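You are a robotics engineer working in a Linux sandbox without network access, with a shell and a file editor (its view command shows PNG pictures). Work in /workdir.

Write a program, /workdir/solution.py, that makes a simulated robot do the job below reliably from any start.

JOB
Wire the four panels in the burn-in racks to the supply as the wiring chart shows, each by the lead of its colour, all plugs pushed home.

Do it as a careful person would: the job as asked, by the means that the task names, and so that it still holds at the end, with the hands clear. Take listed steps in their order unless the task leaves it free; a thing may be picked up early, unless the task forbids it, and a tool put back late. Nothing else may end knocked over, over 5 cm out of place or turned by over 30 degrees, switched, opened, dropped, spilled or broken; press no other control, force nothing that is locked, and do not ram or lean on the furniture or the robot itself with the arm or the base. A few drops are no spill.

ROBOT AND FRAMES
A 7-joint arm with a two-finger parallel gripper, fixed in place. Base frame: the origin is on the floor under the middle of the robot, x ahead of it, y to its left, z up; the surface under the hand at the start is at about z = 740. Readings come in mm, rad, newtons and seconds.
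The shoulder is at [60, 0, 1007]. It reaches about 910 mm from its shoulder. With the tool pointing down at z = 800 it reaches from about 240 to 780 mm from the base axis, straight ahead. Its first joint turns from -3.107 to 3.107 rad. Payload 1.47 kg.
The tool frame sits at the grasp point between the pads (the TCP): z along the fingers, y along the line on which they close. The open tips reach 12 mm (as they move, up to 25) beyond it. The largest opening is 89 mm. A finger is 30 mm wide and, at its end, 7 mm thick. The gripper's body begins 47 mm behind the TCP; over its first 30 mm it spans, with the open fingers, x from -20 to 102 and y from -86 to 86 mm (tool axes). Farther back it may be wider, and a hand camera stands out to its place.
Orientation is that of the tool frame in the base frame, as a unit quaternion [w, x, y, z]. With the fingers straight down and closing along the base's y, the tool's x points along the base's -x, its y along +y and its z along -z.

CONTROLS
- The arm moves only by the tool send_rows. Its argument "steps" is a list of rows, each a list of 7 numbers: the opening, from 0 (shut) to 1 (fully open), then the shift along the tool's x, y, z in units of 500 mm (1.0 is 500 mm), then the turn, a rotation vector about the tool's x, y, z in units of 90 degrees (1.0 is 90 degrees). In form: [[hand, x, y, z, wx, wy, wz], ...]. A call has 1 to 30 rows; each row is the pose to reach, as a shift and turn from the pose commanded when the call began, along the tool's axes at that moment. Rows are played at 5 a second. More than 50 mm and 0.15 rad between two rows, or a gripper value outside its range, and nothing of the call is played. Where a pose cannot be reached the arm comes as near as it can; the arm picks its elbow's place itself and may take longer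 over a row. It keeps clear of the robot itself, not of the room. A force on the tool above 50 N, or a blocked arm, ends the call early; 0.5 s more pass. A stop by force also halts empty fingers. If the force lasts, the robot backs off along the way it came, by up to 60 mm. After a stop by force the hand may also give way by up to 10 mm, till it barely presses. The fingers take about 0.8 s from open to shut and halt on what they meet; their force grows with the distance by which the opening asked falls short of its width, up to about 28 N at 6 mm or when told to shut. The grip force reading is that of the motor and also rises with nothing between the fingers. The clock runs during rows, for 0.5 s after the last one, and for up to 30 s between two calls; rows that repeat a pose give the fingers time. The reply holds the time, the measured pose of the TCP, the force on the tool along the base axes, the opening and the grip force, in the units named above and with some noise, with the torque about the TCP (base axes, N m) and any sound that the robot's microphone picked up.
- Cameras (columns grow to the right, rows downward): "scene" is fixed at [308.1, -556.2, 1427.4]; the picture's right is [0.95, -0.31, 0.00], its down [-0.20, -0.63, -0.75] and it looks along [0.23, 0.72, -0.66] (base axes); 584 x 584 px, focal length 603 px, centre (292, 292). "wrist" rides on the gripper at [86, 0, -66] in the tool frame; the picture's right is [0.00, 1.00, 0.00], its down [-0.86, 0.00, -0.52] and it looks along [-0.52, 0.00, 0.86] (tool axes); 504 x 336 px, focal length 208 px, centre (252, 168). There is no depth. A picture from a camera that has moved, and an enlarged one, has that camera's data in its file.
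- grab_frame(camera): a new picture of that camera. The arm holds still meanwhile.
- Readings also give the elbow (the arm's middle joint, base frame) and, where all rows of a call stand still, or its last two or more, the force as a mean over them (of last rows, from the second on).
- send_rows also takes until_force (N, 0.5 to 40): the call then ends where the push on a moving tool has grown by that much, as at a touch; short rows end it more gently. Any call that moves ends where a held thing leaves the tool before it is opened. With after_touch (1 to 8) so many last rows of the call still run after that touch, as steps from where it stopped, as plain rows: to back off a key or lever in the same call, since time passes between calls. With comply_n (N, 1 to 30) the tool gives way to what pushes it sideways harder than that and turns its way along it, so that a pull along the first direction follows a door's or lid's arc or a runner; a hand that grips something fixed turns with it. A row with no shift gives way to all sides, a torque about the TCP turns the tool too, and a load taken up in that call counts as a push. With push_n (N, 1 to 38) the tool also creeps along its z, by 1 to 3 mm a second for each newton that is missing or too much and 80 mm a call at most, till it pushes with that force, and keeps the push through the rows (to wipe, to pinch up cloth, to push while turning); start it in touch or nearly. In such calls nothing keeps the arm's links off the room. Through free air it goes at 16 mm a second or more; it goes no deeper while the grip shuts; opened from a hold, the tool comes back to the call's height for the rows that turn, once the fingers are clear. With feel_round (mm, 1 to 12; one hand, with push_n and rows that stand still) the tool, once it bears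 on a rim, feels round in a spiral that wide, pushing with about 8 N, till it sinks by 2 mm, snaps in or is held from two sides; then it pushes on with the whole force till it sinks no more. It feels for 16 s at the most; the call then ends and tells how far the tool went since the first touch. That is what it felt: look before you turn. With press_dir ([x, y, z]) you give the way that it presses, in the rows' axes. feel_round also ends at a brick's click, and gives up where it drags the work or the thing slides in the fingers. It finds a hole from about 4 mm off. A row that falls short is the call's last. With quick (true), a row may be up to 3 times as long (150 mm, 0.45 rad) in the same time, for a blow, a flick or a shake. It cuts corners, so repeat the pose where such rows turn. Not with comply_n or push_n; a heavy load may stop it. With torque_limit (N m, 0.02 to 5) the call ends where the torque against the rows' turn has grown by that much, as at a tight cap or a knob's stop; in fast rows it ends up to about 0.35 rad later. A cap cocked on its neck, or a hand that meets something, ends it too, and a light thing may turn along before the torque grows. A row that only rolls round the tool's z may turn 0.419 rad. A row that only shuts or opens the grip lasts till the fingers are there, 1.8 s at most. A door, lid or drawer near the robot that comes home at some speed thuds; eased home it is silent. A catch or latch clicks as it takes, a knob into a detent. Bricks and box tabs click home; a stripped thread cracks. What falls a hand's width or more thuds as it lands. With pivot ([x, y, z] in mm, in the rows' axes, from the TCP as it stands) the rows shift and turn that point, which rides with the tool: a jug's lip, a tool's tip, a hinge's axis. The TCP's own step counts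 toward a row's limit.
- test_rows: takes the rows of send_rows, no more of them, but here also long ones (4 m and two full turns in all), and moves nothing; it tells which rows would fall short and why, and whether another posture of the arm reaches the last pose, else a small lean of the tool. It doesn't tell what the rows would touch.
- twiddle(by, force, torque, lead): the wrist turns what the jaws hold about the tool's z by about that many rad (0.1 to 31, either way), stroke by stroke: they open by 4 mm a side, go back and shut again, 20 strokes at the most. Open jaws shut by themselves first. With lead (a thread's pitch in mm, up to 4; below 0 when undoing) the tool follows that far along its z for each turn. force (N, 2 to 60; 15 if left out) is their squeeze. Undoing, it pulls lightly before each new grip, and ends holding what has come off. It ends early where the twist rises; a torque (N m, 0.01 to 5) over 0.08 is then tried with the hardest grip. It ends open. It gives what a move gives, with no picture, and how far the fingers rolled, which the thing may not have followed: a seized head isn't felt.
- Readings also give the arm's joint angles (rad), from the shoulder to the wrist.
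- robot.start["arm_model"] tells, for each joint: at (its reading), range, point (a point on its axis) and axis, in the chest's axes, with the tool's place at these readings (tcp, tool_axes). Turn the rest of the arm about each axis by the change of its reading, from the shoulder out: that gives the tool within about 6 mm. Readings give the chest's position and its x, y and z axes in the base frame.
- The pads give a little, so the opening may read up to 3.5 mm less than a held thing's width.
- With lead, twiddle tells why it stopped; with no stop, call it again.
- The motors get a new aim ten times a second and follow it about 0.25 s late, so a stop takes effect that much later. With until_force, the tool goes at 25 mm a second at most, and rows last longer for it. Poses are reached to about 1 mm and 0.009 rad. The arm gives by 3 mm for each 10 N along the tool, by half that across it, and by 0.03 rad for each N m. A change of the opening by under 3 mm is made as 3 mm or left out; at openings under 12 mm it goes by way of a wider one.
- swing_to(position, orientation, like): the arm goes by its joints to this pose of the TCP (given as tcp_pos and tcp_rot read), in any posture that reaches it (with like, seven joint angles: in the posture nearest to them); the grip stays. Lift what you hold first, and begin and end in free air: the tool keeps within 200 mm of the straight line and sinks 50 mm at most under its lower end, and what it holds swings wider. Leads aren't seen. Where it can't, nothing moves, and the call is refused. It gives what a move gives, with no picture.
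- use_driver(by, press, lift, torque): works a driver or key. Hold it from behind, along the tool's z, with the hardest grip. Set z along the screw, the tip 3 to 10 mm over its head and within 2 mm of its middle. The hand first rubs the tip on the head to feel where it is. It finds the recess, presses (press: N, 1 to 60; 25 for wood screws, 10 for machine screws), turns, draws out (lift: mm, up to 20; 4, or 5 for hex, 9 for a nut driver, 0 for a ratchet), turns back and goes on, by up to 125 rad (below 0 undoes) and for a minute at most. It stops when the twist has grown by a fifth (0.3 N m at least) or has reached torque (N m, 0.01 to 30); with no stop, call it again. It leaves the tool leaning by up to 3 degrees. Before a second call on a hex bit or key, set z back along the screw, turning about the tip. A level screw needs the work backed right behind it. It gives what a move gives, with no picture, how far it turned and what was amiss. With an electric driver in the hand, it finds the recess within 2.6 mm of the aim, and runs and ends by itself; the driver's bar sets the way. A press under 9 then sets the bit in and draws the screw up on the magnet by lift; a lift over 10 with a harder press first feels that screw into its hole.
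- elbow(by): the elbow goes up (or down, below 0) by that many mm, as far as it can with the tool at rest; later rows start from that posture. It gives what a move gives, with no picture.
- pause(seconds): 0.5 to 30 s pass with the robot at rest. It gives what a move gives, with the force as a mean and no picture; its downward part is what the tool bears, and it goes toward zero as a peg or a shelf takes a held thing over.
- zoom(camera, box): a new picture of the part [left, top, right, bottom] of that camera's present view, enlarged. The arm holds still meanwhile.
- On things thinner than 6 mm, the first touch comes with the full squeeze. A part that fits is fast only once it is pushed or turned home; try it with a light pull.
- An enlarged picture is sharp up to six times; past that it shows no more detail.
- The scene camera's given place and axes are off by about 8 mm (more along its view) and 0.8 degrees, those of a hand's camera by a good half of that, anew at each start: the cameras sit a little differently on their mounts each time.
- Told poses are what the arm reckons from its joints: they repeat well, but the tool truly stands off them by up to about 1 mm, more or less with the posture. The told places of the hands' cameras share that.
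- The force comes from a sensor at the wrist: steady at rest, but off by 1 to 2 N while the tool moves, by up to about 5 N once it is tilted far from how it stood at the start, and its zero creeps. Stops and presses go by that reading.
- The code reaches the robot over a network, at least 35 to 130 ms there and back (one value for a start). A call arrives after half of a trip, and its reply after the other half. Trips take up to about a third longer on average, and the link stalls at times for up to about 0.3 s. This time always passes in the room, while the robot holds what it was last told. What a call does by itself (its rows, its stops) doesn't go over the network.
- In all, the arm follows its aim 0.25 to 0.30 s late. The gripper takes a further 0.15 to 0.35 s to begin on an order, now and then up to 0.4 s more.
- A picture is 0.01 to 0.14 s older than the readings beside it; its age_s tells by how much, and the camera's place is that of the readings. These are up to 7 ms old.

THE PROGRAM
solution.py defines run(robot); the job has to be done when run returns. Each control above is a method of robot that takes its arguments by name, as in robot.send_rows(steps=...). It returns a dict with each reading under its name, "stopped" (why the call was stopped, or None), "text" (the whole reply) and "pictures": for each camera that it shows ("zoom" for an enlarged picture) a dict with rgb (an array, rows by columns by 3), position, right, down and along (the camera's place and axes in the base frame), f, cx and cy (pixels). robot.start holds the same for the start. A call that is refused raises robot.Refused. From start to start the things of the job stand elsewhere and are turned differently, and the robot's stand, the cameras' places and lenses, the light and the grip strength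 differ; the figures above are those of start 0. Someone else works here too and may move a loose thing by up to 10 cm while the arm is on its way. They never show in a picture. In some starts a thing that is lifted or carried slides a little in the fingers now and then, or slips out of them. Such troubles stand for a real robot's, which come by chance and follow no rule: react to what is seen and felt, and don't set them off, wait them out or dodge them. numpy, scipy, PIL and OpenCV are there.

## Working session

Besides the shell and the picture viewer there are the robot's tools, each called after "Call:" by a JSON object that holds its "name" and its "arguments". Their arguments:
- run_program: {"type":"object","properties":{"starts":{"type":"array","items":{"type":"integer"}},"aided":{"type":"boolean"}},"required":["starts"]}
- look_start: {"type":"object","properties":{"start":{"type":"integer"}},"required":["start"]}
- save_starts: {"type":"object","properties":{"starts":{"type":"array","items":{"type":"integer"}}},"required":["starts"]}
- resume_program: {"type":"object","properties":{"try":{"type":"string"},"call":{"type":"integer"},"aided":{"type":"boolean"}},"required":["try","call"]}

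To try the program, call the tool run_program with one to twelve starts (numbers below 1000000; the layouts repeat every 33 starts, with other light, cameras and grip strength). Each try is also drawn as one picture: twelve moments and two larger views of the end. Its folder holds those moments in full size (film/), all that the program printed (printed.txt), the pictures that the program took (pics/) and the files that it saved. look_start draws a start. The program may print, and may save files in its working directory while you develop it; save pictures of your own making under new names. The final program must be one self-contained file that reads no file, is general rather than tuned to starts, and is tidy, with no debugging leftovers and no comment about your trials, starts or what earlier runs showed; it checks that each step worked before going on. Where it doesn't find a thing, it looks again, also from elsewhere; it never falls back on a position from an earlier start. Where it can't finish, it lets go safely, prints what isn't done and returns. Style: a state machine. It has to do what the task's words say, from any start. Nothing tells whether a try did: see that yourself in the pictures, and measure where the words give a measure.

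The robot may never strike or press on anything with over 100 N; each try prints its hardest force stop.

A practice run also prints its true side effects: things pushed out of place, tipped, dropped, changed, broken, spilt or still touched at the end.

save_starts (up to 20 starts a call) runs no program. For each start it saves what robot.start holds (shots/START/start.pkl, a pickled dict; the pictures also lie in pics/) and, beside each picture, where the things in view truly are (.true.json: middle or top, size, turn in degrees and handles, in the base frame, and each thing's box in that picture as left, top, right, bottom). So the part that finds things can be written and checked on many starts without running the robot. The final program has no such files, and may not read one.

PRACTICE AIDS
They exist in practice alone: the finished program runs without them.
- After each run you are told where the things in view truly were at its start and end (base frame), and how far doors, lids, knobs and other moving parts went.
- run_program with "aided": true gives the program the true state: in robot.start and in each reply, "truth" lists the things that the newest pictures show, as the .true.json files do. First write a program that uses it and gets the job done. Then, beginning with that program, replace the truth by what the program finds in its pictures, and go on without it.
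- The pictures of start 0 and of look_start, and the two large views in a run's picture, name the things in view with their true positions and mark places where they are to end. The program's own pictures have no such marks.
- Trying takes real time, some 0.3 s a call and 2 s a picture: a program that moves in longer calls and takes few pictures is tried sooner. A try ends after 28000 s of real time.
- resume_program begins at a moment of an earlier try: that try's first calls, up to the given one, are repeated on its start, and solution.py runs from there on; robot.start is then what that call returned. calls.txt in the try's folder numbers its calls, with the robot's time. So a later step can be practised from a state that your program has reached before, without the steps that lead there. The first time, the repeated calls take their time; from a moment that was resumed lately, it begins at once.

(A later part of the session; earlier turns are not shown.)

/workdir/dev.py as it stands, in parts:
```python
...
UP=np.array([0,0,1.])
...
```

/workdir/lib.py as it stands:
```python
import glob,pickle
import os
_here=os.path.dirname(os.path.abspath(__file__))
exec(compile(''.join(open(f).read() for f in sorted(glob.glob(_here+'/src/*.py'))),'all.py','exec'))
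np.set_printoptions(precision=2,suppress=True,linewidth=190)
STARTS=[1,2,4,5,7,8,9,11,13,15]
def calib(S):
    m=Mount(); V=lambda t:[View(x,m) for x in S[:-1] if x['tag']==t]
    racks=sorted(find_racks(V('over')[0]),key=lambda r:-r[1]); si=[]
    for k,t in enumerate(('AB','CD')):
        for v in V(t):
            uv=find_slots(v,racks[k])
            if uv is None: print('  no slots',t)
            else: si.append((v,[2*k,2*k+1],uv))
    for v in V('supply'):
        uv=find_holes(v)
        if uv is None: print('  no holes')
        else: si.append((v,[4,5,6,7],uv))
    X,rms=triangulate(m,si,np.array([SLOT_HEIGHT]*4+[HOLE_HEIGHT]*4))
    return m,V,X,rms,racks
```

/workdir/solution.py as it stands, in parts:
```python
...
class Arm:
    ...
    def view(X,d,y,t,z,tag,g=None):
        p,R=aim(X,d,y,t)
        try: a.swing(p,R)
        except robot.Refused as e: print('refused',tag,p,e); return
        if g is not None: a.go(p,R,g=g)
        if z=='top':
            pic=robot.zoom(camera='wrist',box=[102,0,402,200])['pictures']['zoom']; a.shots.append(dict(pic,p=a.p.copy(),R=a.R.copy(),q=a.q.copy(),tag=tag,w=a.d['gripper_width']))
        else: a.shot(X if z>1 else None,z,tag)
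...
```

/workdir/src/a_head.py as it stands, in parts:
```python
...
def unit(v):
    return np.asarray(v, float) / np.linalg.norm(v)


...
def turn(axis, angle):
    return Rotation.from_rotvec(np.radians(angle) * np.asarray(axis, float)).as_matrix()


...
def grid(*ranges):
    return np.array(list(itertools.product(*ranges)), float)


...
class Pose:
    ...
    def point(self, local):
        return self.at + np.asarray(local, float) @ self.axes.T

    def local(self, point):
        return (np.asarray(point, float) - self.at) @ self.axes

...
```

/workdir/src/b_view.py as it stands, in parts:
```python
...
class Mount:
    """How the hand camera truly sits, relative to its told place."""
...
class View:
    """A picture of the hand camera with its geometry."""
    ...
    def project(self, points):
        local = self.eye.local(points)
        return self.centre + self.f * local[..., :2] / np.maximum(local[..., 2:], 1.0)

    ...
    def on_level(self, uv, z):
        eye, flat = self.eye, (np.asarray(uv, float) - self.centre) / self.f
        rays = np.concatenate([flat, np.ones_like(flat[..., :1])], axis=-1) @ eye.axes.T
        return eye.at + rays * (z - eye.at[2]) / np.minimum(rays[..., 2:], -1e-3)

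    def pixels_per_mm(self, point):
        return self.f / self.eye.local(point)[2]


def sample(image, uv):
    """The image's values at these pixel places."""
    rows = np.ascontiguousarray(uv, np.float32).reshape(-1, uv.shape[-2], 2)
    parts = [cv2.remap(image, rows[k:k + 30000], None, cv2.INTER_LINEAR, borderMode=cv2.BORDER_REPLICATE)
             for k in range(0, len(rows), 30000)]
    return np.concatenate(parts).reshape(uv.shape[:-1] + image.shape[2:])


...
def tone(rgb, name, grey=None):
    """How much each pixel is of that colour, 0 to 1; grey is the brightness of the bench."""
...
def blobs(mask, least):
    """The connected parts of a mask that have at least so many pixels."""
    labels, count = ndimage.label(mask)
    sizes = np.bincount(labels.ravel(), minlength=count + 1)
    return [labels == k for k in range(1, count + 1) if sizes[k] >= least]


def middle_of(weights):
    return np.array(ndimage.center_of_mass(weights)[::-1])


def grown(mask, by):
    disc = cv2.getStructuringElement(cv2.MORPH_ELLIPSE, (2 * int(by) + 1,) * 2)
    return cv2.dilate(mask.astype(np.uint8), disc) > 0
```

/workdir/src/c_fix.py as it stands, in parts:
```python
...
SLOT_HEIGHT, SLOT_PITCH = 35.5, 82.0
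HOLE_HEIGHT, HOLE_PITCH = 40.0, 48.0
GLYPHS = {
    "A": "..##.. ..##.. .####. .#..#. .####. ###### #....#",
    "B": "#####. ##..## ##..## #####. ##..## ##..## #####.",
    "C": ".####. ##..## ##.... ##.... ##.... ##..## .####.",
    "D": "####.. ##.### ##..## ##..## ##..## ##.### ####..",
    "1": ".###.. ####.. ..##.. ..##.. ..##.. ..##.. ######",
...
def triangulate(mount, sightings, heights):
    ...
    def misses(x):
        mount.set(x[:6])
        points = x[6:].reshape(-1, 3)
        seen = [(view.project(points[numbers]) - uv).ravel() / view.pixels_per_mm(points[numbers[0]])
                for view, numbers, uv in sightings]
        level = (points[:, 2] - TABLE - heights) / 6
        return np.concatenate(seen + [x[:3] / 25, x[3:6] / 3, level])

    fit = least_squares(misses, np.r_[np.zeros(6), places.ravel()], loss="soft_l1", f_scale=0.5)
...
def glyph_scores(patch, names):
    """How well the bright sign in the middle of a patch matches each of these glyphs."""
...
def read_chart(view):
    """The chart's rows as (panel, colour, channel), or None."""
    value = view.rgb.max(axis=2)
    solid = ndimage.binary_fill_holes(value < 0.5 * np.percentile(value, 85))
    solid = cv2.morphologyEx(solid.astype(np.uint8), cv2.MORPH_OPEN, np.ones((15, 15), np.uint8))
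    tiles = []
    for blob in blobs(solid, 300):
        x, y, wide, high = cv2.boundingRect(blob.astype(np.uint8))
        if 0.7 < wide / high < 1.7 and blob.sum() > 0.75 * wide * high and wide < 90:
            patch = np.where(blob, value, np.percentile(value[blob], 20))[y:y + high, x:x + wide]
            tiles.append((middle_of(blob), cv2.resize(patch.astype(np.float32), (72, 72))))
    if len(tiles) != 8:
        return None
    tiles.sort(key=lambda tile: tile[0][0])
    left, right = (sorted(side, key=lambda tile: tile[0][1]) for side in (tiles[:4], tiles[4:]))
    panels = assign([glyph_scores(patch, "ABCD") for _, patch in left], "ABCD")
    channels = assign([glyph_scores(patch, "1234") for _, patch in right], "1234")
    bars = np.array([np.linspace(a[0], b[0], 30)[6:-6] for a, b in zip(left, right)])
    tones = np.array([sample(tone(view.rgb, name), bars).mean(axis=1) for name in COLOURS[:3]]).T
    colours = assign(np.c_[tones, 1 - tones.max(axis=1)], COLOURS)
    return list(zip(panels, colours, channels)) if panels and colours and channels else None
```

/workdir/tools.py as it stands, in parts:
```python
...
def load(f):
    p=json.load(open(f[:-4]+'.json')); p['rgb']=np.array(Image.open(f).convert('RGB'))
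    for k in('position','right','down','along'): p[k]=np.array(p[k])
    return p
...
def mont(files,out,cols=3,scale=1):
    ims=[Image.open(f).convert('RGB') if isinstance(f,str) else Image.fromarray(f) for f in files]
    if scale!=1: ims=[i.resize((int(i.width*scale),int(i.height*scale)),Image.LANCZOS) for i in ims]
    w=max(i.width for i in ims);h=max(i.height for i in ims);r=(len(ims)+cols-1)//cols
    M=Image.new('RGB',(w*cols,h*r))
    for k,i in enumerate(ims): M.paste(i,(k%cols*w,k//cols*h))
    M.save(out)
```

View /workdir/v/a.png

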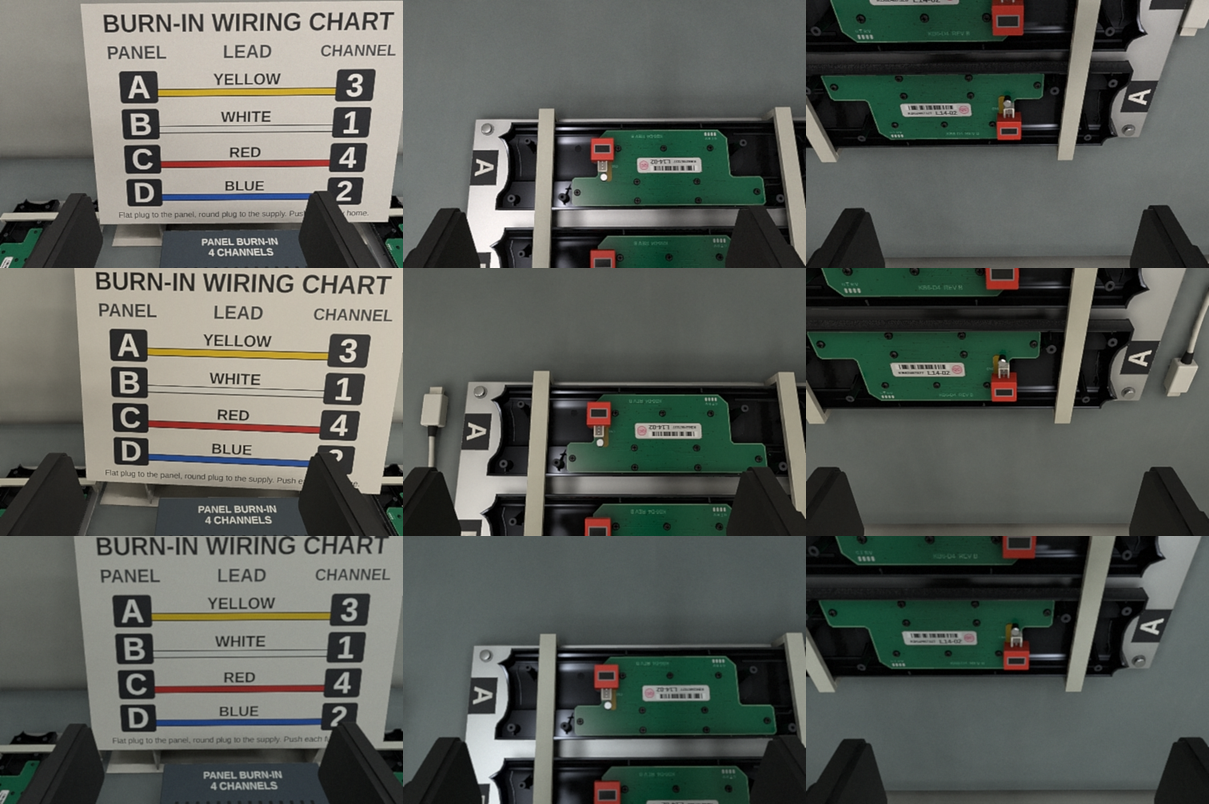

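```bash
cd /workdir; python3 - <<'E'
s=open('src/c_fix.py').read()
s=s.replace("""        return np.concatenate(seen + [x[:3] / 25, x[3:6] / 3, level])
""","""        gaps = np.linalg.norm(points[[0, 2, 4]] - points[[1, 3, 7]], axis=1)
        spacing = gaps - [SLOT_PITCH, SLOT_PITCH, 3 * HOLE_PITCH]
        return np.concatenate(seen + [x[:3] / 25, x[3:6] / 3, level, spacing])
""")
open('src/c_fix.py','w').write(s)
E
python3 -c "
from lib import *
from tools import mont
A=[]
for s in (4,5,7):
    S=pickle.load(open(f'runs/010_start{s}/shots.pkl','rb')); v=View([x for x in S[:-1] if x['tag']=='chart'][0],Mount())
    value = v.rgb.max(axis=2)
    d=value < 0.5 * np.percentile(value, 85)
    solid = ndimage.binary_fill_holes(d)
    A.append(np.dstack([d,solid,solid]).astype(np.uint8)*255)
mont(A,'v/a.png',3,0.8)"
```

```text
(no output)
```

View /workdir/v/a.png

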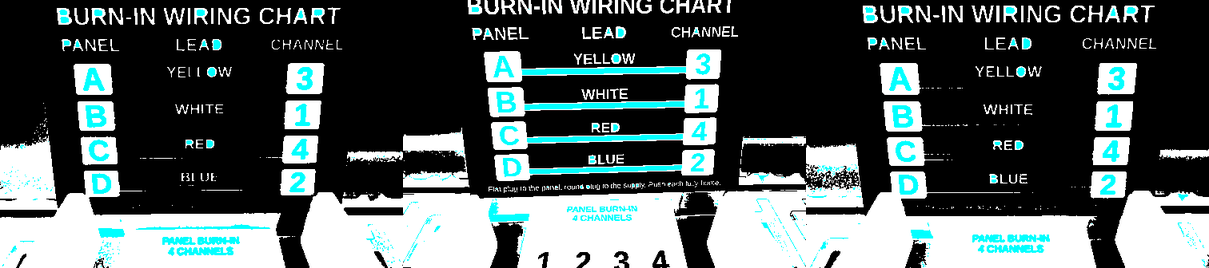

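```bash
cd /workdir; python3 - <<'E'
s=open('src/c_fix.py').read()
a=s.index("    solid = ndimage.binary_fill_holes(value <"); b=s.index("    if len(tiles) != 8")
s=s[:a]+'''    dark = value < 0.5 * np.percentile(value, 85)
    solid = ndimage.binary_opening(ndimage.binary_fill_holes(dark), np.ones((19, 19)))
    tiles = []
    for blob in blobs(solid, 400):
        x, y, wide, high = cv2.boundingRect(blob.astype(np.uint8))
        surround = grown(blob, 6) & ~grown(blob, 3)
        if 0.7 < wide / high < 1.7 and blob.sum() > 0.7 * wide * high and dark[surround].mean() < 0.25:
            patch = np.where(blob, value, np.percentile(value[blob], 20))[y:y + high, x:x + wide]
            patch = cv2.resize(patch.astype(np.float32), (72, 72))
            if glyph_scores(patch, GLYPHS).max() > 0.5:
                tiles.append((middle_of(blob), patch))
'''+s[b:]
open('src/c_fix.py','w').write(s)
E
cat > src/d_plug.py <<'E'
# ---------------------------------------------------------------- plugs
# A plug's frame sits in the middle of its body: x toward the tip, y across its width.

def ring(radius, corners=8):
    angles = (np.arange(corners) + 0.5) * 2 * np.pi / corners
    return radius * np.stack([np.cos(angles), np.sin(angles)], axis=1)


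def rounded_box(half_width, half_height, corner):
    return np.concatenate([grid([-half_width, half_width], [corner - half_height, half_height - corner]),
                           grid([corner - half_width, half_width - corner], [-half_height, half_height])])


def solid_between(*sections):
    """Corner points of a solid through these sections, each (x, outline in y and z)."""
    return np.array([[x, y, z] for x, outline in sections for y, z in outline])


@dataclass
class Shape:
    name: str
    width: float
    half_length: float
    tip_length: float
    body: np.ndarray
    tip: np.ndarray
    sleeve: np.ndarray


ROUND = Shape("round", 12.0, 13.0, 10.0,
              solid_between((-13, ring(6.5)), (13, ring(6.5))),
              solid_between((13, ring(2.75)), (21, ring(2.75)), (23, ring(1.3))),
              solid_between((-13, ring(4.0)), (-22, ring(2.7))))
FLAT = Shape("flat", 15.0, 12.5, 8.0,
             solid_between((-12.5, rounded_box(6.8, 5.3, 0.4)), (-11.8, rounded_box(7.5, 6, 0.7)),
                           (11.8, rounded_box(7.5, 6, 0.7)), (12.5, rounded_box(6.8, 5.3, 0.4))),
             solid_between((12.5, rounded_box(5.5, 2.3, 0.2)), (20.5, rounded_box(5.5, 2.3, 0.2))),
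             solid_between((-12.5, ring(4.0)), (-21.5, ring(2.7))))
AXIS_HEIGHT = 6.0


def outline_of(view, pose, corners, hidden_by=None):
    """Points along a part's outline in the picture: in the plug's frame, and their outward ways."""
    uv = view.project(pose.point(corners))
    hull = cv2.convexHull(uv.astype(np.float32), returnPoints=False).ravel()
    points, ways = [], []
    for a, b in zip(hull, np.roll(hull, -1)):
        count = int(round(np.linalg.norm(uv[b] - uv[a]) / view.pixels_per_mm(pose.at) / 1.5))
        for share in (np.arange(count) + 0.5) / max(count, 1):
            points.append(corners[a] + share * (corners[b] - corners[a]))
            ways.append(unit((uv[b] - uv[a])[::-1] * [1, -1]))
    points, ways = np.reshape(points, (-1, 3)), np.reshape(ways, (-1, 2))
    if hidden_by is not None and len(points):
        cover = cv2.convexHull(view.project(pose.point(hidden_by)).astype(np.float32))
        margin = 0.5 * view.pixels_per_mm(pose.at)
        free = [cv2.pointPolygonTest(cover, (float(u), float(v)), True) < -margin
                for u, v in view.project(pose.point(points))]
        points, ways = points[free], ways[free]
    return points, ways


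class PlugFinder:
    """Finds and measures plugs of one colour in one picture."""

    def __init__(self, view, colour):
        self.view = view
        rgb = cv2.GaussianBlur(view.rgb, (0, 0), 0.7)
        value = rgb.max(axis=2)
        plain = (value - rgb.min(axis=2) < 0.25 * value) & (value > 0.45 * np.percentile(value, 75))
        self.grey = float(np.median(value[plain])) if plain.any() else 100.0
        self.own = tone(rgb, colour, self.grey)
        self.dark = tone(rgb, "black", self.grey)
        self.root = np.sqrt(rgb / self.grey).astype(np.float32)

    def likeness(self, places, axes):
        """How much the picture looks like a plug at each place, with each of these axes."""
        def mean(image, local):
            points = places[:, None, None] + np.einsum("aij,pj->api", axes, local)
            return sample(image, self.view.project(points))

        body = mean(self.own, grid(np.linspace(-9, 9, 5), [-3.5, 0, 3.5], [3.5])).mean(axis=-1)
        sleeve = mean(self.dark, grid([-16, -18.5], [0], [1])).mean(axis=-1)
        neck = mean(self.dark, grid([-18], [-8, 8], [0])).min(axis=-1)
        flanks = mean(self.own, grid([-8, 0, 8], [-12, 12], [0])).mean(axis=-1)
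        lead = mean(self.own, grid([-26], [-4, -2, 0, 2, 4], [0])).max(axis=-1)
        return body ** 2 * sleeve * (1 - 0.5 * neck) * (1 - 0.5 * flanks) * (0.6 + 0.4 * lead)

    def candidates(self, height=TABLE + AXIS_HEIGHT):
        """Rough poses of the plugs that lie at that height, the likeliest first."""
        depth = cv2.distanceTransform((self.own > 0.4).astype(np.uint8), cv2.DIST_L2, 3)
        pixels = np.argwhere(depth > 1.5)[:, ::-1]
        places = self.view.on_level(pixels, height + 3.5) - 3.5 * UP
        scale = self.view.f / self.view.eye.local(places)[:, 2]
        thickness = depth[pixels[:, 1], pixels[:, 0]] / scale
        places = places[(thickness > 3) & (thickness < 14)]
        if not len(places):
            return []
        places = places[np.unique(np.round(places[:, :2] / 2), axis=0, return_index=True)[1]]
        axes = np.array([turn(UP, yaw) for yaw in range(0, 360, 12)])
        scores = np.concatenate([self.likeness(places[k:k + 500], axes) for k in range(0, len(places), 500)])
        found = []
        while len(found) < 4 and scores.max() > 0.25:
            k, a = np.unravel_index(scores.argmax(), scores.shape)
            found.append(Pose(places[k], axes[a]))
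            scores[np.linalg.norm(places - places[k], axis=1) < 20] = 0
        return found

    def fit(self, shape, pose, spread):
        """Move the pose till the plug's outline lies on the picture's edges.

        spread: how far it may be off, along and about its own axes. Returns the pose
        and the mean contrast along the outline.
        """
        chance = np.random.default_rng(0)
        spread, moved = np.array(spread, float), np.zeros(6)
        scale = self.view.pixels_per_mm(pose.at)
        best = pose
        for gap, shrink in ((1.6, 1), (1.1, 0.6), (0.8, 0.35), (0.5, 0.2), (0.35, 0.12), (0.3, 0.07), (0.3, 0.04)):
            parts = [outline_of(self.view, best, shape.body),
                     outline_of(self.view, best, shape.tip, shape.body),
                     outline_of(self.view, best, shape.sleeve, shape.body)]
            points, ways = (np.concatenate(column) for column in zip(*parts))
            tries = moved + chance.normal(size=(500, 6)) * spread * shrink
            tries[0] = moved
            axes = pose.axes @ Rotation.from_rotvec(np.radians(tries[:, 3:])).as_matrix()
            places = pose.point(tries[:, :3])
            uv = self.view.project(places[:, None] + np.einsum("nij,pj->npi", axes, points))
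            step = ways * max(gap * scale, 1.0)
            edges = np.linalg.norm(sample(self.root, uv - step) - sample(self.root, uv + step), axis=-1)
            contrast = (edges / (edges + 0.3)).mean(axis=1)
            inner = len(parts[0][0])
            filled = sample(self.own, uv[:, :inner] - ways[:inner] * 1.5 * scale).mean(axis=1)
            strain = ((tries / np.maximum(spread, 1e-6)) ** 2).sum(axis=1)
            order = np.argsort(-(contrast + 0.15 * filled - 0.002 * strain))
            moved = tries[order[:4]].mean(axis=0)
            best = pose @ Pose(moved[:3], Rotation.from_rotvec(np.radians(moved[3:])).as_matrix())
        return best, float(contrast[order[0]])


E
cat > t5.py <<'E'
from lib import *
import time
for s in STARTS:
    if s==2: continue
    S=pickle.load(open(f'runs/010_start{s}/shots.pkl','rb')); T=S[-1]
    m,V,X,rms,racks=calib(S); print('start',s,read_chart(V('chart')[0]))
    for tag in ['scan']+[n for n in T if 'plug' in n]:
      line=''
      for v in V(tag):
        for col in COLOURS:
            if tag!='scan' and col not in tag: continue
            F=PlugFinder(v,col)
            for c in F.candidates():
                r=[F.fit(sh,c,[2.5,2,0,0,0,7]) for sh in (ROUND,FLAT)]; k=int(r[1][1]>r[0][1]); p=r[k][0]
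                n=min((n for n in T if 'plug' in n and col in n),key=lambda n:np.linalg.norm(T[n]['centre']-p.at))
                e=p.local(T[n]['centre']); ok=('round','flat')[k] in n; lk=F.likeness(p.at[None],p.axes[None])[0,0]
                if tag=='scan' and ok and np.linalg.norm(e)<4: line+=' %s%s(%.1f,%.1f|%.2f %.2f %.2f)'%(n[0],col[0],e[0],e[1],r[k][1],r[1-k][1],lk)
                elif tag=='scan' or not ok or np.linalg.norm(e)>1.5 or r[k][1]-r[1-k][1]<0.08: print('   !!',tag,n,ok,p.at,e,'%.2f %.2f %.2f'%(r[k][1],r[1-k][1],lk))
      if line: print(line)
E
time python3 t5.py
```

```text
  no slots AB
start 1 None
   !! scan flat red plug True [ 690.75 -262.8   746.  ] [ 212.6  -137.63    0.  ] 0.27 0.25 0.00
   !! scan flat red plug True [ 697.36 -174.72  746.  ] [ 196.02 -129.01    0.  ] 0.30 0.29 0.49
   !! scan round blue plug True [619.28 199.64 746.  ] [-4.2  -4.21  0.  ] 0.31 0.25 0.68
   !! scan round white plug True [ 658.33 -156.86  746.  ] [-18.7  103.14   0.  ] 0.39 0.33 0.00
   !! scan round white plug True [ 658.78 -233.69  746.  ] [ 33.6  119.58   0.  ] 0.39 0.34 0.00
   !! scan round white plug True [ 658.81 -273.11  746.  ] [ 75.1  128.86   0.  ] 0.41 0.35 0.00
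   !! scan round red plug False [698.44 371.03 746.  ] [ 211.96 -229.56    0.  ] 0.31 0.26 0.18
   !! scan flat white plug False [567.05 361.49 746.  ] [-5.49  0.07  0.  ] 0.45 0.40 0.32
   !! scan flat white plug False [656.84 410.31 746.  ] [-68.1   79.89   0.  ] 0.42 0.36 0.00
   !! scan flat white plug False [657.19 355.01 746.  ] [-19.11 -88.15   0.  ] 0.45 0.32 0.00
   !! scan flat white plug False [657.13 393.51 746.  ] [-49.6   84.08   0.  ] 0.40 0.35 0.00
   !! scan round red plug False [703.92 358.26 746.  ] [ 276.85 -156.59    0.  ] 0.36 0.33 0.38
   !! scan round red plug False [697.41 441.24 746.  ] [-229.39  222.98    0.  ] 0.34 0.34 0.38
   !! scan flat white plug False [579.19 326.38 746.  ] [-18.43 -26.19   0.  ] 0.37 0.35 0.00
   !! scan flat white plug False [658.1  429.22 746.  ] [  55.5  -102.86    0.  ] 0.41 0.31 0.00
   !! scan flat white plug False [658.32 398.79 746.  ] [-57.43  82.9    0.  ] 0.40 0.36 0.00
 fr(0.0,0.5|0.48 0.39 1.00) ry(0.2,-0.1|0.45 0.35 1.00) fb(0.7,-0.3|0.45 0.39 1.00) rw(0.6,0.6|0.48 0.38 0.82) fr(-0.5,-0.5|0.34 0.31 1.00) rr(0.0,-1.9|0.40 0.28 1.00) fy(-0.9,-1.8|0.43 0.40 1.00) ry(-2.9,-0.8|0.38 0.25 0.62) rb(-0.7,-2.6|0.37 0.29 0.99) rr(0.8,-1.0|0.43 0.33 1.00) fy(-1.0,-1.0|0.50 0.46 1.00) rb(-1.0,-1.9|0.40 0.30 0.99) fw(-1.4,-0.9|0.46 0.46 0.94)
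   !! flat white plug flat white plug False [605.22 346.2  746.  ] [-12.18 -37.53   0.  ] 0.30 0.28 0.00
   !! flat white plug flat white plug True [583.77 398.01 746.  ] [ 41.94 -16.96   0.  ] 0.26 0.26 0.75
   !! flat white plug flat white plug False [605.17 421.17 746.  ] [-63.48  40.92   0.  ] 0.29 0.25 0.00
   !! round white plug round white plug False [ 595.86 -157.07  746.  ] [-12.05  41.3    0.  ] 0.18 0.18 0.66
   !! round white plug round white plug True [ 582.19 -212.63  746.  ] [-45.56 -28.31   0.  ] 0.25 0.24 0.75
   !! round white plug round white plug True [ 605.2  -186.53  746.  ] [-22.31 -50.05   0.  ] 0.33 0.23 0.00
start 4 None
   !! scan flat red plug True [ 689.54 -123.85  746.  ] [ 81.66 187.12   0.  ] 0.28 0.27 0.04
   !! scan flat red plug True [ 688.76 -209.53  746.  ] [106.68 114.25   0.  ] 0.31 0.31 0.05
   !! scan flat blue plug False [550.83 -94.84 746.  ] [-0.07 -0.84  1.  ] 0.39 0.37 1.00
   !! scan round white plug True [ 659.89 -103.64  746.  ] [49.12 80.73  0.  ] 0.38 0.33 0.00
   !! scan round white plug True [ 660.63 -132.74  746.  ] [-99.6  -57.65   0.  ] 0.40 0.34 0.00
   !! scan round white plug True [ 661.02 -228.95  746.  ] [-193.1   -44.31    0.  ] 0.39 0.37 0.00
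   !! scan flat blue plug False [551.42 -96.12 746.  ] [-1.44 -1.08  1.  ] 0.41 0.34 1.00
   !! scan round white plug True [ 662.15 -143.51  746.  ] [-107.21  -62.98    0.  ] 0.41 0.40 0.00
   !! scan flat white plug False [658.93 383.34 746.  ] [105.75  78.9    0.  ] 0.45 0.39 0.00
   !! scan round white plug True [ 659.55 -120.81  746.  ] [34.66 99.76  0.  ] 0.39 0.34 0.16
   !! scan flat white plug True [569.38 478.91 746.  ] [-2.27  4.75  0.  ] 0.44 0.43 0.36
   !! scan flat white plug False [660.01 365.31 746.  ] [-122.2   -79.66    0.  ] 0.39 0.35 0.00
   !! scan flat white plug False [659.56 441.79 746.  ] [-60.43 -80.38   0.  ] 0.37 0.34 0.00
   !! scan flat white plug False [660.51 388.42 746.  ] [-103.05  -78.57    0.  ] 0.41 0.36 0.00
 fr(-0.5,-0.9|0.45 0.39 1.00) ry(0.9,-0.2|0.44 0.35 1.00) rw(0.9,0.4|0.50 0.39 0.97) rr(-0.6,-1.1|0.40 0.32 0.99) fy(-1.4,-0.7|0.45 0.40 1.00) rw(-0.4,-0.7|0.44 0.36 0.91) rr(0.3,-0.1|0.42 0.36 0.93) fy(-0.8,0.4|0.50 0.46 1.00) rb(-0.2,-0.4|0.36 0.30 1.00)
   !! flat blue plug flat blue plug False [550.49 -95.56 746.  ] [-0.65 -0.36  1.  ] 0.43 0.31 1.00
   !! flat white plug flat white plug True [564.12 477.51 746.  ] [-1.54 -0.82  0.  ] 0.56 0.36 0.94
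   !! flat white plug flat white plug False [604.3  475.81 746.  ] [ -3.62 -39.13   0.  ] 0.34 0.30 0.00
   !! flat white plug flat white plug True [598.31 503.99 746.  ] [-43.44   2.27   0.  ] 0.22 0.21 0.00
   !! flat white plug flat white plug False [651.2  472.84 746.  ] [20.87 83.7   0.  ] 0.28 0.25 0.00
   !! round white plug round white plug True [ 598.31 -105.07  746.  ] [60.56 -0.09  0.  ] 0.19 0.17 0.00
   !! round white plug round white plug True [ 650.42 -110.34  746.  ] [66.   63.75  0.  ] 0.37 0.28 0.00
   !! round white plug round white plug True [622.96 -96.5  746.  ] [ 54.88 -31.29   0.  ] 0.26 0.23 0.37
start 5 None
   !! scan round red plug False [493.86 249.63 746.  ] [ 1.55 -2.8   0.  ] 0.44 0.44 0.96
   !! scan flat yellow plug False [469.12 394.31 746.  ] [-4.94  2.89  0.  ] 0.41 0.39 0.50
   !! scan flat yellow plug True [491.8  249.62 746.  ] [141.51  -3.89   0.  ] 0.39 0.39 0.01
   !! scan round yellow plug True [541.84 -89.81 746.  ] [-36.03  -4.87   0.  ] 0.34 0.34 0.18
   !! scan round blue plug True [621.25 227.87 746.  ] [-38.27   1.83   0.  ] 0.26 0.21 0.31
   !! scan flat white plug False [640.57 402.79 746.  ] [45.89 82.19  0.  ] 0.49 0.39 0.20
 fr(-3.2,1.3|0.50 0.41 1.00) ry(-1.3,0.1|0.48 0.39 1.00) fb(-2.5,0.3|0.49 0.42 1.00) rw(-1.8,-0.3|0.54 0.38 0.90) ry(-1.3,1.6|0.44 0.34 1.00) rb(2.2,1.1|0.42 0.30 1.00) rw(-1.7,1.0|0.46 0.34 0.97) rr(1.7,-1.2|0.47 0.45 0.95) fy(0.3,-0.1|0.53 0.50 1.00) rb(2.7,-0.5|0.43 0.33 1.00) fw(0.6,0.9|0.50 0.47 1.00)
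   !! round red plug round red plug True [495.95 251.57 746.  ] [ 0.42 -0.12  0.  ] 0.38 0.31 0.74
   !! flat white plug flat white plug False [632.47 448.03 746.  ] [  1.09 -74.46   0.  ] 0.26 0.26 0.75
   !! flat white plug flat white plug True [634.32 421.73 746.  ] [25.64 76.53  0.  ] 0.26 0.18 0.27
   !! flat white plug flat white plug False [632.8  495.74 746.  ] [-31.    83.15   0.  ] 0.27 0.25 0.02
   !! round white plug round white plug True [ 651.88 -132.36  746.  ] [-43.   -59.89   0.  ] 0.28 0.27 0.65
   !! round white plug round white plug True [ 647.32 -105.76  746.  ] [30.65 39.85  0.  ] 0.18 0.16 0.52
   !! round white plug round white plug True [670.9 -98.8 746. ] [ 64.14 -15.73   0.  ] 0.31 0.27 0.31
start 7 None
   !! scan round white plug True [ 660.78 -243.17  746.  ] [-153.94  -80.74    1.  ] 0.39 0.38 0.00
   !! scan round white plug True [ 661.81 -104.99  746.  ] [-15.31 106.72   1.  ] 0.37 0.32 0.00
   !! scan round white plug True [ 661.26 -184.25  746.  ] [ 43.77 125.35   1.  ] 0.36 0.34 0.00
   !! scan round white plug True [ 551.7  -102.64  746.  ] [3.71 1.67 1.  ] 0.44 0.36 0.83
   !! scan flat white plug False [663.08 384.31 746.  ] [ 51.32 132.04   0.  ] 0.45 0.39 0.01
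   !! scan round white plug True [ 658.54 -122.42  746.  ] [-10.06 105.34   1.  ] 0.43 0.33 0.00
   !! scan round white plug True [ 659.   -145.68  746.  ] [-55.47 -97.58   1.  ] 0.40 0.40 0.00
   !! scan flat white plug False [582.83 364.91 746.  ] [-49.02 -59.6    0.  ] 0.38 0.35 0.23
   !! scan flat white plug False [660.95 508.36 746.  ] [-91.7 136.4   0. ] 0.40 0.36 0.00
   !! scan flat white plug False [662.32 475.56 746.  ] [  31.03 -146.43    0.  ] 0.41 0.33 0.00
 fr(-0.6,0.1|0.48 0.40 1.00) ry(1.5,-0.4|0.47 0.37 1.00) fb(-1.3,0.1|0.45 0.39 1.00) rw(0.5,-0.8|0.48 0.40 0.95) rr(-1.9,1.0|0.41 0.31 1.00) ry(0.7,0.7|0.42 0.32 1.00) rb(-1.8,1.0|0.39 0.28 1.00) rr(0.7,-0.1|0.42 0.33 0.97) fy(-1.6,1.4|0.47 0.43 1.00) rb(1.0,-0.1|0.41 0.33 0.99) fw(-1.1,0.6|0.51 0.47 1.00)
   !! flat red plug flat red plug True [ 465.25 -213.34  746.  ] [-1.34  0.75  0.  ] 0.42 0.30 1.00
   !! round red plug round red plug True [461.13 305.42 746.  ] [1.69 0.97 0.  ] 0.38 0.26 0.99
   !! flat blue plug flat blue plug True [ 533.5  -224.74  746.  ] [-1.79  0.31  0.  ] 0.42 0.31 1.00
   !! round blue plug round blue plug True [587.69 295.33 746.  ] [1.59 0.86 0.  ] 0.39 0.24 0.98
   !! flat white plug flat white plug True [585.19 420.47 746.  ] [-4.57 60.18  0.  ] 0.27 0.27 0.66
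   !! flat white plug flat white plug False [583.12 447.06 746.  ] [ 31.07 -58.11   0.  ] 0.26 0.25 0.75
   !! flat white plug flat white plug False [602.21 419.73 746.  ] [-35.76  68.53   0.  ] 0.15 0.14 0.62
   !! round white plug round white plug True [598.21 -99.03 746.  ] [44.44  5.34  1.  ] 0.29 0.26 0.00
   !! round white plug round white plug True [ 581.91 -106.91  746.  ] [ 1.   27.91  1.  ] 0.32 0.30 0.68
   !! round white plug round white plug True [ 605.04 -138.41  746.  ] [33.82 50.12  1.  ] 0.35 0.24 0.00
start 8 None
   !! scan round yellow plug True [602.02  67.83 746.  ] [-36.68  -3.4    0.  ] 0.28 0.18 0.44
   !! scan round white plug True [ 658.69 -221.61  746.  ] [-146.75  -72.15    0.  ] 0.40 0.35 0.00
   !! scan round white plug True [ 658.6  -238.84  746.  ] [-163.34  -70.07    0.  ] 0.40 0.39 0.00
   !! scan round white plug True [ 659.23 -140.13  746.  ] [-65.83 -86.84   0.  ] 0.41 0.35 0.00
   !! scan round yellow plug True [600.91  67.24 746.  ] [-36.27  -5.3    0.  ] 0.29 0.24 0.39
   !! scan round yellow plug True [556.13 284.09 746.  ] [-251.56  -55.79    0.  ] 0.33 0.24 0.16
   !! scan round yellow plug True [556.11 252.73 746.  ] [215.    73.54   0.  ] 0.41 0.31 0.20
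   !! scan round white plug True [ 658.11 -144.07  746.  ] [-67.5  -86.73   0.  ] 0.40 0.36 0.00
   !! scan round white plug True [ 657.97 -122.86  746.  ] [21.98 98.4   0.  ] 0.45 0.33 0.00
   !! scan flat white plug False [661.12 395.64 746.  ] [-51.4  -88.59   0.  ] 0.43 0.33 0.00
   !! scan flat yellow plug False [498.4  515.01 746.  ] [-25.95   2.04   0.  ] 0.30 0.22 0.00
   !! scan flat white plug False [576.48 364.98 746.  ] [-60.04 -29.77   0.  ] 0.40 0.34 0.31
   !! scan flat white plug False [660.82 480.53 746.  ] [-63.84  86.94   0.  ] 0.39 0.31 0.00
   !! scan flat white plug False [660.44 514.05 746.  ] [-93.53  85.2    0.  ] 0.38 0.36 0.00
 fr(0.6,0.8|0.49 0.41 1.00) ry(1.8,0.9|0.49 0.38 1.00) fb(0.6,1.9|0.48 0.40 0.98) rw(1.0,1.3|0.53 0.43 0.99) rr(-0.6,-0.2|0.42 0.31 1.00) ry(0.0,1.8|0.45 0.37 1.00) rb(0.3,-0.5|0.40 0.35 0.93) rw(0.5,2.1|0.44 0.38 0.96) rr(1.1,-1.0|0.43 0.34 1.00) fy(-0.4,-0.1|0.47 0.43 1.00) rb(1.8,-1.4|0.44 0.39 0.89) fw(-0.1,-0.1|0.47 0.47 0.84)
   !! flat white plug flat white plug False [604.67 475.09 746.  ] [ 42.11 -41.77   0.  ] 0.33 0.28 0.00
   !! flat white plug flat white plug False [580.03 421.88 746.  ] [10.81 13.86  0.  ] 0.31 0.29 0.41
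   !! flat white plug flat white plug False [585.43 447.6  746.  ] [24.53 -9.54  0.  ] 0.18 0.16 0.59
   !! round white plug round white plug True [ 603.79 -133.81  746.  ] [-46.74 -38.56   0.  ] 0.32 0.29 0.00
   !! round white plug round white plug False [604.13 -99.06 746.  ] [41.35 -9.13  0.  ] 0.30 0.27 0.00
   !! round white plug round white plug True [ 651.   -112.81  746.  ] [-34.66 -84.31   0.  ] 0.29 0.20 0.00
start 9 None
   !! scan round white plug True [ 661.17 -280.18  746.  ] [-192.29  -32.62    0.  ] 0.40 0.37 0.00
   !! scan round white plug True [ 660.25 -306.87  746.  ] [-215.55  -44.78    0.  ] 0.37 0.30 0.00
   !! scan round white plug True [ 660.44 -157.22  746.  ] [72.01 50.86  0.  ] 0.39 0.31 0.00
   !! scan flat white plug False [660.35 357.47 746.  ] [-85.86 -77.71   0.  ] 0.44 0.32 0.00
   !! scan flat white plug False [660.51 387.07 746.  ] [27.88 97.37  0.  ] 0.39 0.34 0.00
   !! scan flat white plug False [660.46 329.69 746.  ] [ -81.29 -106.78    0.  ] 0.43 0.38 0.00
   !! scan flat white plug False [660.7  432.75 746.  ] [-12.97 -93.04   0.  ] 0.39 0.31 0.00
   !! scan flat white plug False [578.9  317.24 746.  ] [-101.79  -40.12    0.  ] 0.37 0.33 0.35
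   !! scan flat white plug False [660.83 456.37 746.  ] [-39.74  90.27   0.  ] 0.39 0.37 0.00
 fr(-0.0,-1.3|0.44 0.37 1.00) ry(0.7,0.3|0.47 0.36 1.00) fb(-0.2,-0.4|0.43 0.37 1.00) rw(1.3,0.6|0.49 0.36 0.94) rr(-0.9,-0.1|0.38 0.28 1.00) ry(0.1,-0.6|0.42 0.34 1.00) rb(-0.8,-0.4|0.36 0.36 1.00) rw(0.7,-0.8|0.41 0.33 0.97) rr(-1.0,0.2|0.41 0.30 0.98) fy(-2.1,0.0|0.46 0.42 1.00) rb(-1.3,-1.5|0.43 0.39 0.93) fw(-1.9,0.3|0.49 0.48 0.98)
   !! round blue plug round blue plug True [507.57 288.9  746.  ] [-0.91 -0.41  0.  ] 0.36 0.32 0.85
   !! flat white plug flat white plug False [581.3  398.61 746.  ] [-26.96 -15.11   0.  ] 0.31 0.28 0.86
   !! flat white plug flat white plug True [600.08 455.41 746.  ] [-27.58  34.61   0.  ] 0.18 0.17 0.00
   !! flat white plug flat white plug False [605.  426.4 746. ] [ -3.28 -37.86   0.  ] 0.32 0.25 0.00
   !! round white plug round white plug True [597.36 -94.29 746.  ] [ 1.67 -0.48  0.  ] 0.52 0.32 0.80
   !! round white plug round white plug True [ 603.74 -147.12  746.  ] [  5.53 -51.27   0.  ] 0.26 0.25 0.00
   !! round white plug round white plug True [ 648.99 -160.41  746.  ] [65.98 49.98  0.  ] 0.36 0.25 0.00
   !! round white plug round white plug True [ 621.89 -145.16  746.  ] [ 44.33 -32.73   0.  ] 0.23 0.21 0.22
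start 11 None
   !! scan round white plug True [ 660.19 -226.06  746.  ] [-194.24   13.92    0.  ] 0.39 0.33 0.00
   !! scan round white plug True [ 660.27 -192.49  746.  ] [154.94  44.88   0.  ] 0.38 0.30 0.00
   !! scan round white plug True [ 660.07 -248.04  746.  ] [-215.9    17.75    0.  ] 0.41 0.38 0.00
   !! scan flat white plug False [659.98 383.92 746.  ] [114.49 112.1    0.  ] 0.46 0.34 0.00
   !! scan round white plug True [ 659.48 -122.46  746.  ] [91.74  2.41  0.  ] 0.41 0.32 0.00
   !! scan round white plug True [ 659.64 -149.24  746.  ] [-118.22    3.81    0.  ] 0.41 0.39 0.00
   !! scan flat white plug False [660.3  486.02 746.  ] [ -14.9  -128.64    0.  ] 0.42 0.31 0.00
   !! scan flat white plug False [659.43 516.05 746.  ] [-49.78 124.05   0.  ] 0.38 0.36 0.00
   !! scan flat white plug False [658.37 429.4  746.  ] [ 51.79 126.49   0.  ] 0.36 0.32 0.00
 fr(-0.5,0.5|0.50 0.41 1.00) ry(1.1,0.1|0.47 0.37 1.00) fb(-0.9,0.4|0.49 0.42 1.00) rw(1.2,1.5|0.51 0.36 0.98) fr(0.3,0.7|0.48 0.41 1.00) rr(-3.0,-1.9|0.40 0.27 1.00) ry(0.9,1.0|0.43 0.35 1.00) rb(-0.6,-1.3|0.41 0.29 1.00) rw(3.0,1.9|0.42 0.35 0.99) rr(-0.7,-1.3|0.44 0.33 1.00) fy(-1.2,-0.3|0.49 0.44 1.00) rb(0.1,-1.6|0.44 0.34 1.00) fw(-2.0,-1.0|0.49 0.46 1.00)
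   !! round red plug round red plug True [458.7  403.95 746.  ] [-0.74 -1.44  0.  ] 0.39 0.26 1.00
   !! flat white plug flat white plug True [529.11 480.66 746.  ] [-2.03 -1.49  0.  ] 0.57 0.35 1.00
   !! flat white plug flat white plug True [594.27 505.06 746.  ] [-28.31  62.3    0.  ] 0.19 0.18 0.63
   !! flat white plug flat white plug True [582.77 449.17 746.  ] [-30.13 -51.6    0.  ] 0.29 0.28 0.51
   !! flat white plug flat white plug False [581.07 496.85 746.  ] [-8.22 52.52  0.  ] 0.26 0.22 0.00
   !! round white plug round white plug True [642.81 -30.96 746.  ] [1.28 0.93 0.  ] 0.52 0.31 0.75
   !! round white plug round white plug False [ 595.24 -102.15  746.  ] [-63.05 -57.64   0.  ] 0.20 0.12 0.00
   !! round white plug round white plug True [ 622.32 -103.79  746.  ] [59.96 45.04  0.  ] 0.19 0.16 0.00
start 13 None
   !! scan round yellow plug True [565.09  21.54 746.  ] [-37.08  -3.89   0.  ] 0.30 0.27 0.15
   !! scan round white plug True [ 659.62 -219.97  746.  ] [ -10.56 -136.84    0.  ] 0.38 0.35 0.00
   !! scan round white plug True [ 659.33 -184.36  746.  ] [  23.65 -142.8     0.  ] 0.36 0.33 0.00
   !! scan round white plug False [ 661.17 -155.1   746.  ] [   6.92 -158.46    0.  ] 0.38 0.37 0.00
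   !! scan round red plug True [426.09 411.86 746.  ] [3.72 2.36 0.  ] 0.34 0.22 0.66
   !! scan round white plug True [ 659.01 -122.03  746.  ] [ 130.71 -117.17    0.  ] 0.45 0.32 0.10
   !! scan round white plug True [ 659.3  -149.44  746.  ] [  62.47 -147.16    0.  ] 0.41 0.37 0.00
   !! scan flat white plug False [660.68 382.66 746.  ] [-77.89 107.14   0.  ] 0.44 0.33 0.01
   !! scan flat white plug False [660.67 395.78 746.  ] [  89.21 -110.53    0.  ] 0.39 0.30 0.00
   !! scan flat white plug False [661.03 488.97 746.  ] [-212.75   59.75    0.  ] 0.39 0.30 0.00
   !! scan flat white plug False [660.7  432.48 746.  ] [-157.93   66.51    0.  ] 0.35 0.32 0.00
 fr(-0.7,0.2|0.50 0.41 1.00) ry(-0.2,-0.0|0.46 0.37 0.99) fb(-0.4,0.8|0.48 0.41 1.00) rw(0.7,1.5|0.46 0.38 0.94) fr(-0.1,0.6|0.48 0.42 1.00) ry(1.4,0.4|0.40 0.31 1.00) rb(-0.5,0.2|0.38 0.29 0.99) fb(-0.6,0.5|0.34 0.31 1.00) fw(-1.2,0.2|0.45 0.42 0.81) rr(-0.1,0.1|0.44 0.35 1.00) fy(-2.0,0.7|0.50 0.44 1.00) rb(0.3,-0.2|0.43 0.36 1.00) fw(-0.4,0.0|0.51 0.48 1.00)
   !! round white plug round white plug True [ 581.54 -244.29  746.  ] [ -9.56 -58.85   0.  ] 0.29 0.28 0.40
  no slots AB
start 15 None
   !! scan round yellow plug True [606.02 -60.23 746.  ] [-33.84  -2.75   0.  ] 0.27 0.21 0.35
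   !! scan round white plug True [ 661.22 -192.08  746.  ] [ -19.34 -109.53    0.  ] 0.39 0.36 0.00
   !! scan round white plug True [ 660.27 -238.05  746.  ] [ -65.38 -100.48    0.  ] 0.38 0.32 0.00
   !! scan round white plug True [ 660.76 -272.87  746.  ] [-96.66 -98.12   0.  ] 0.39 0.36 0.00
   !! scan flat white plug False [513.9  334.55 746.  ] [-4.51  3.95  0.  ] 0.45 0.44 0.43
   !! scan flat white plug False [664.14 354.35 746.  ] [  -5.15 -155.96    0.  ] 0.41 0.32 0.00
   !! scan flat white plug False [662.22 388.67 746.  ] [-105.85  124.14    0.  ] 0.38 0.36 0.04
   !! scan flat white plug False [662.78 325.88 746.  ] [ -44.61 -146.18    0.  ] 0.39 0.34 0.00
   !! scan flat white plug False [512.46 329.33 746.  ] [0.68 2.46 0.  ] 0.48 0.48 1.00
   !! scan flat white plug False [583.4  313.67 746.  ] [-14.85 -73.71   0.  ] 0.38 0.34 0.31
   !! scan flat white plug False [584.08 370.19 746.  ] [-37.82  75.32   0.  ] 0.29 0.27 0.43
   !! scan flat white plug False [661.53 308.18 746.  ] [ -36.06 -148.78    0.  ] 0.37 0.35 0.00
 fr(-1.0,0.7|0.46 0.37 1.00) ry(-1.3,0.0|0.45 0.36 1.00) fb(-2.2,-0.1|0.44 0.37 1.00) rw(-2.3,0.3|0.45 0.36 0.81) rr(1.0,2.7|0.38 0.27 1.00) fr(-2.2,1.6|0.33 0.30 1.00) ry(1.4,1.3|0.40 0.30 0.50) rb(-0.0,2.7|0.34 0.26 1.00) rr(1.1,0.8|0.39 0.30 0.93) fy(0.5,1.8|0.47 0.44 1.00) rb(1.2,0.8|0.36 0.29 0.99)
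   !! round yellow plug round yellow plug True [618.78 -90.68 746.  ] [ 1.13 -1.05  0.  ] 0.47 0.31 1.00
   !! flat blue plug flat blue plug True [ 499.45 -175.78  746.  ] [-0.82 -1.43  0.  ] 0.40 0.28 1.00
   !! flat white plug flat white plug False [587.89 363.06 746.  ] [ 5.29 84.45  0.  ] 0.20 0.18 0.11
   !! flat white plug flat white plug True [595.44 316.5  746.  ] [-13.21 -85.49   0.  ] 0.20 0.15 0.54
   !! flat white plug flat white plug False [583.18 315.34 746.  ] [-10.89 -73.83   0.  ] 0.28 0.27 0.41
   !! round white plug round white plug True [ 582.3  -211.68  746.  ] [-22.98 -30.7    0.  ] 0.24 0.23 0.63
   !! round white plug round white plug True [ 586.85 -237.6   746.  ] [58.24 11.71  0.  ] 0.15 0.13 0.40
   !! round white plug round white plug True [ 602.79 -189.36  746.  ] [-20.6  -48.63   0.  ] 0.20 0.19 0.65
real	0m43.931s
user	0m41.557s
sys	0m0.687s
```

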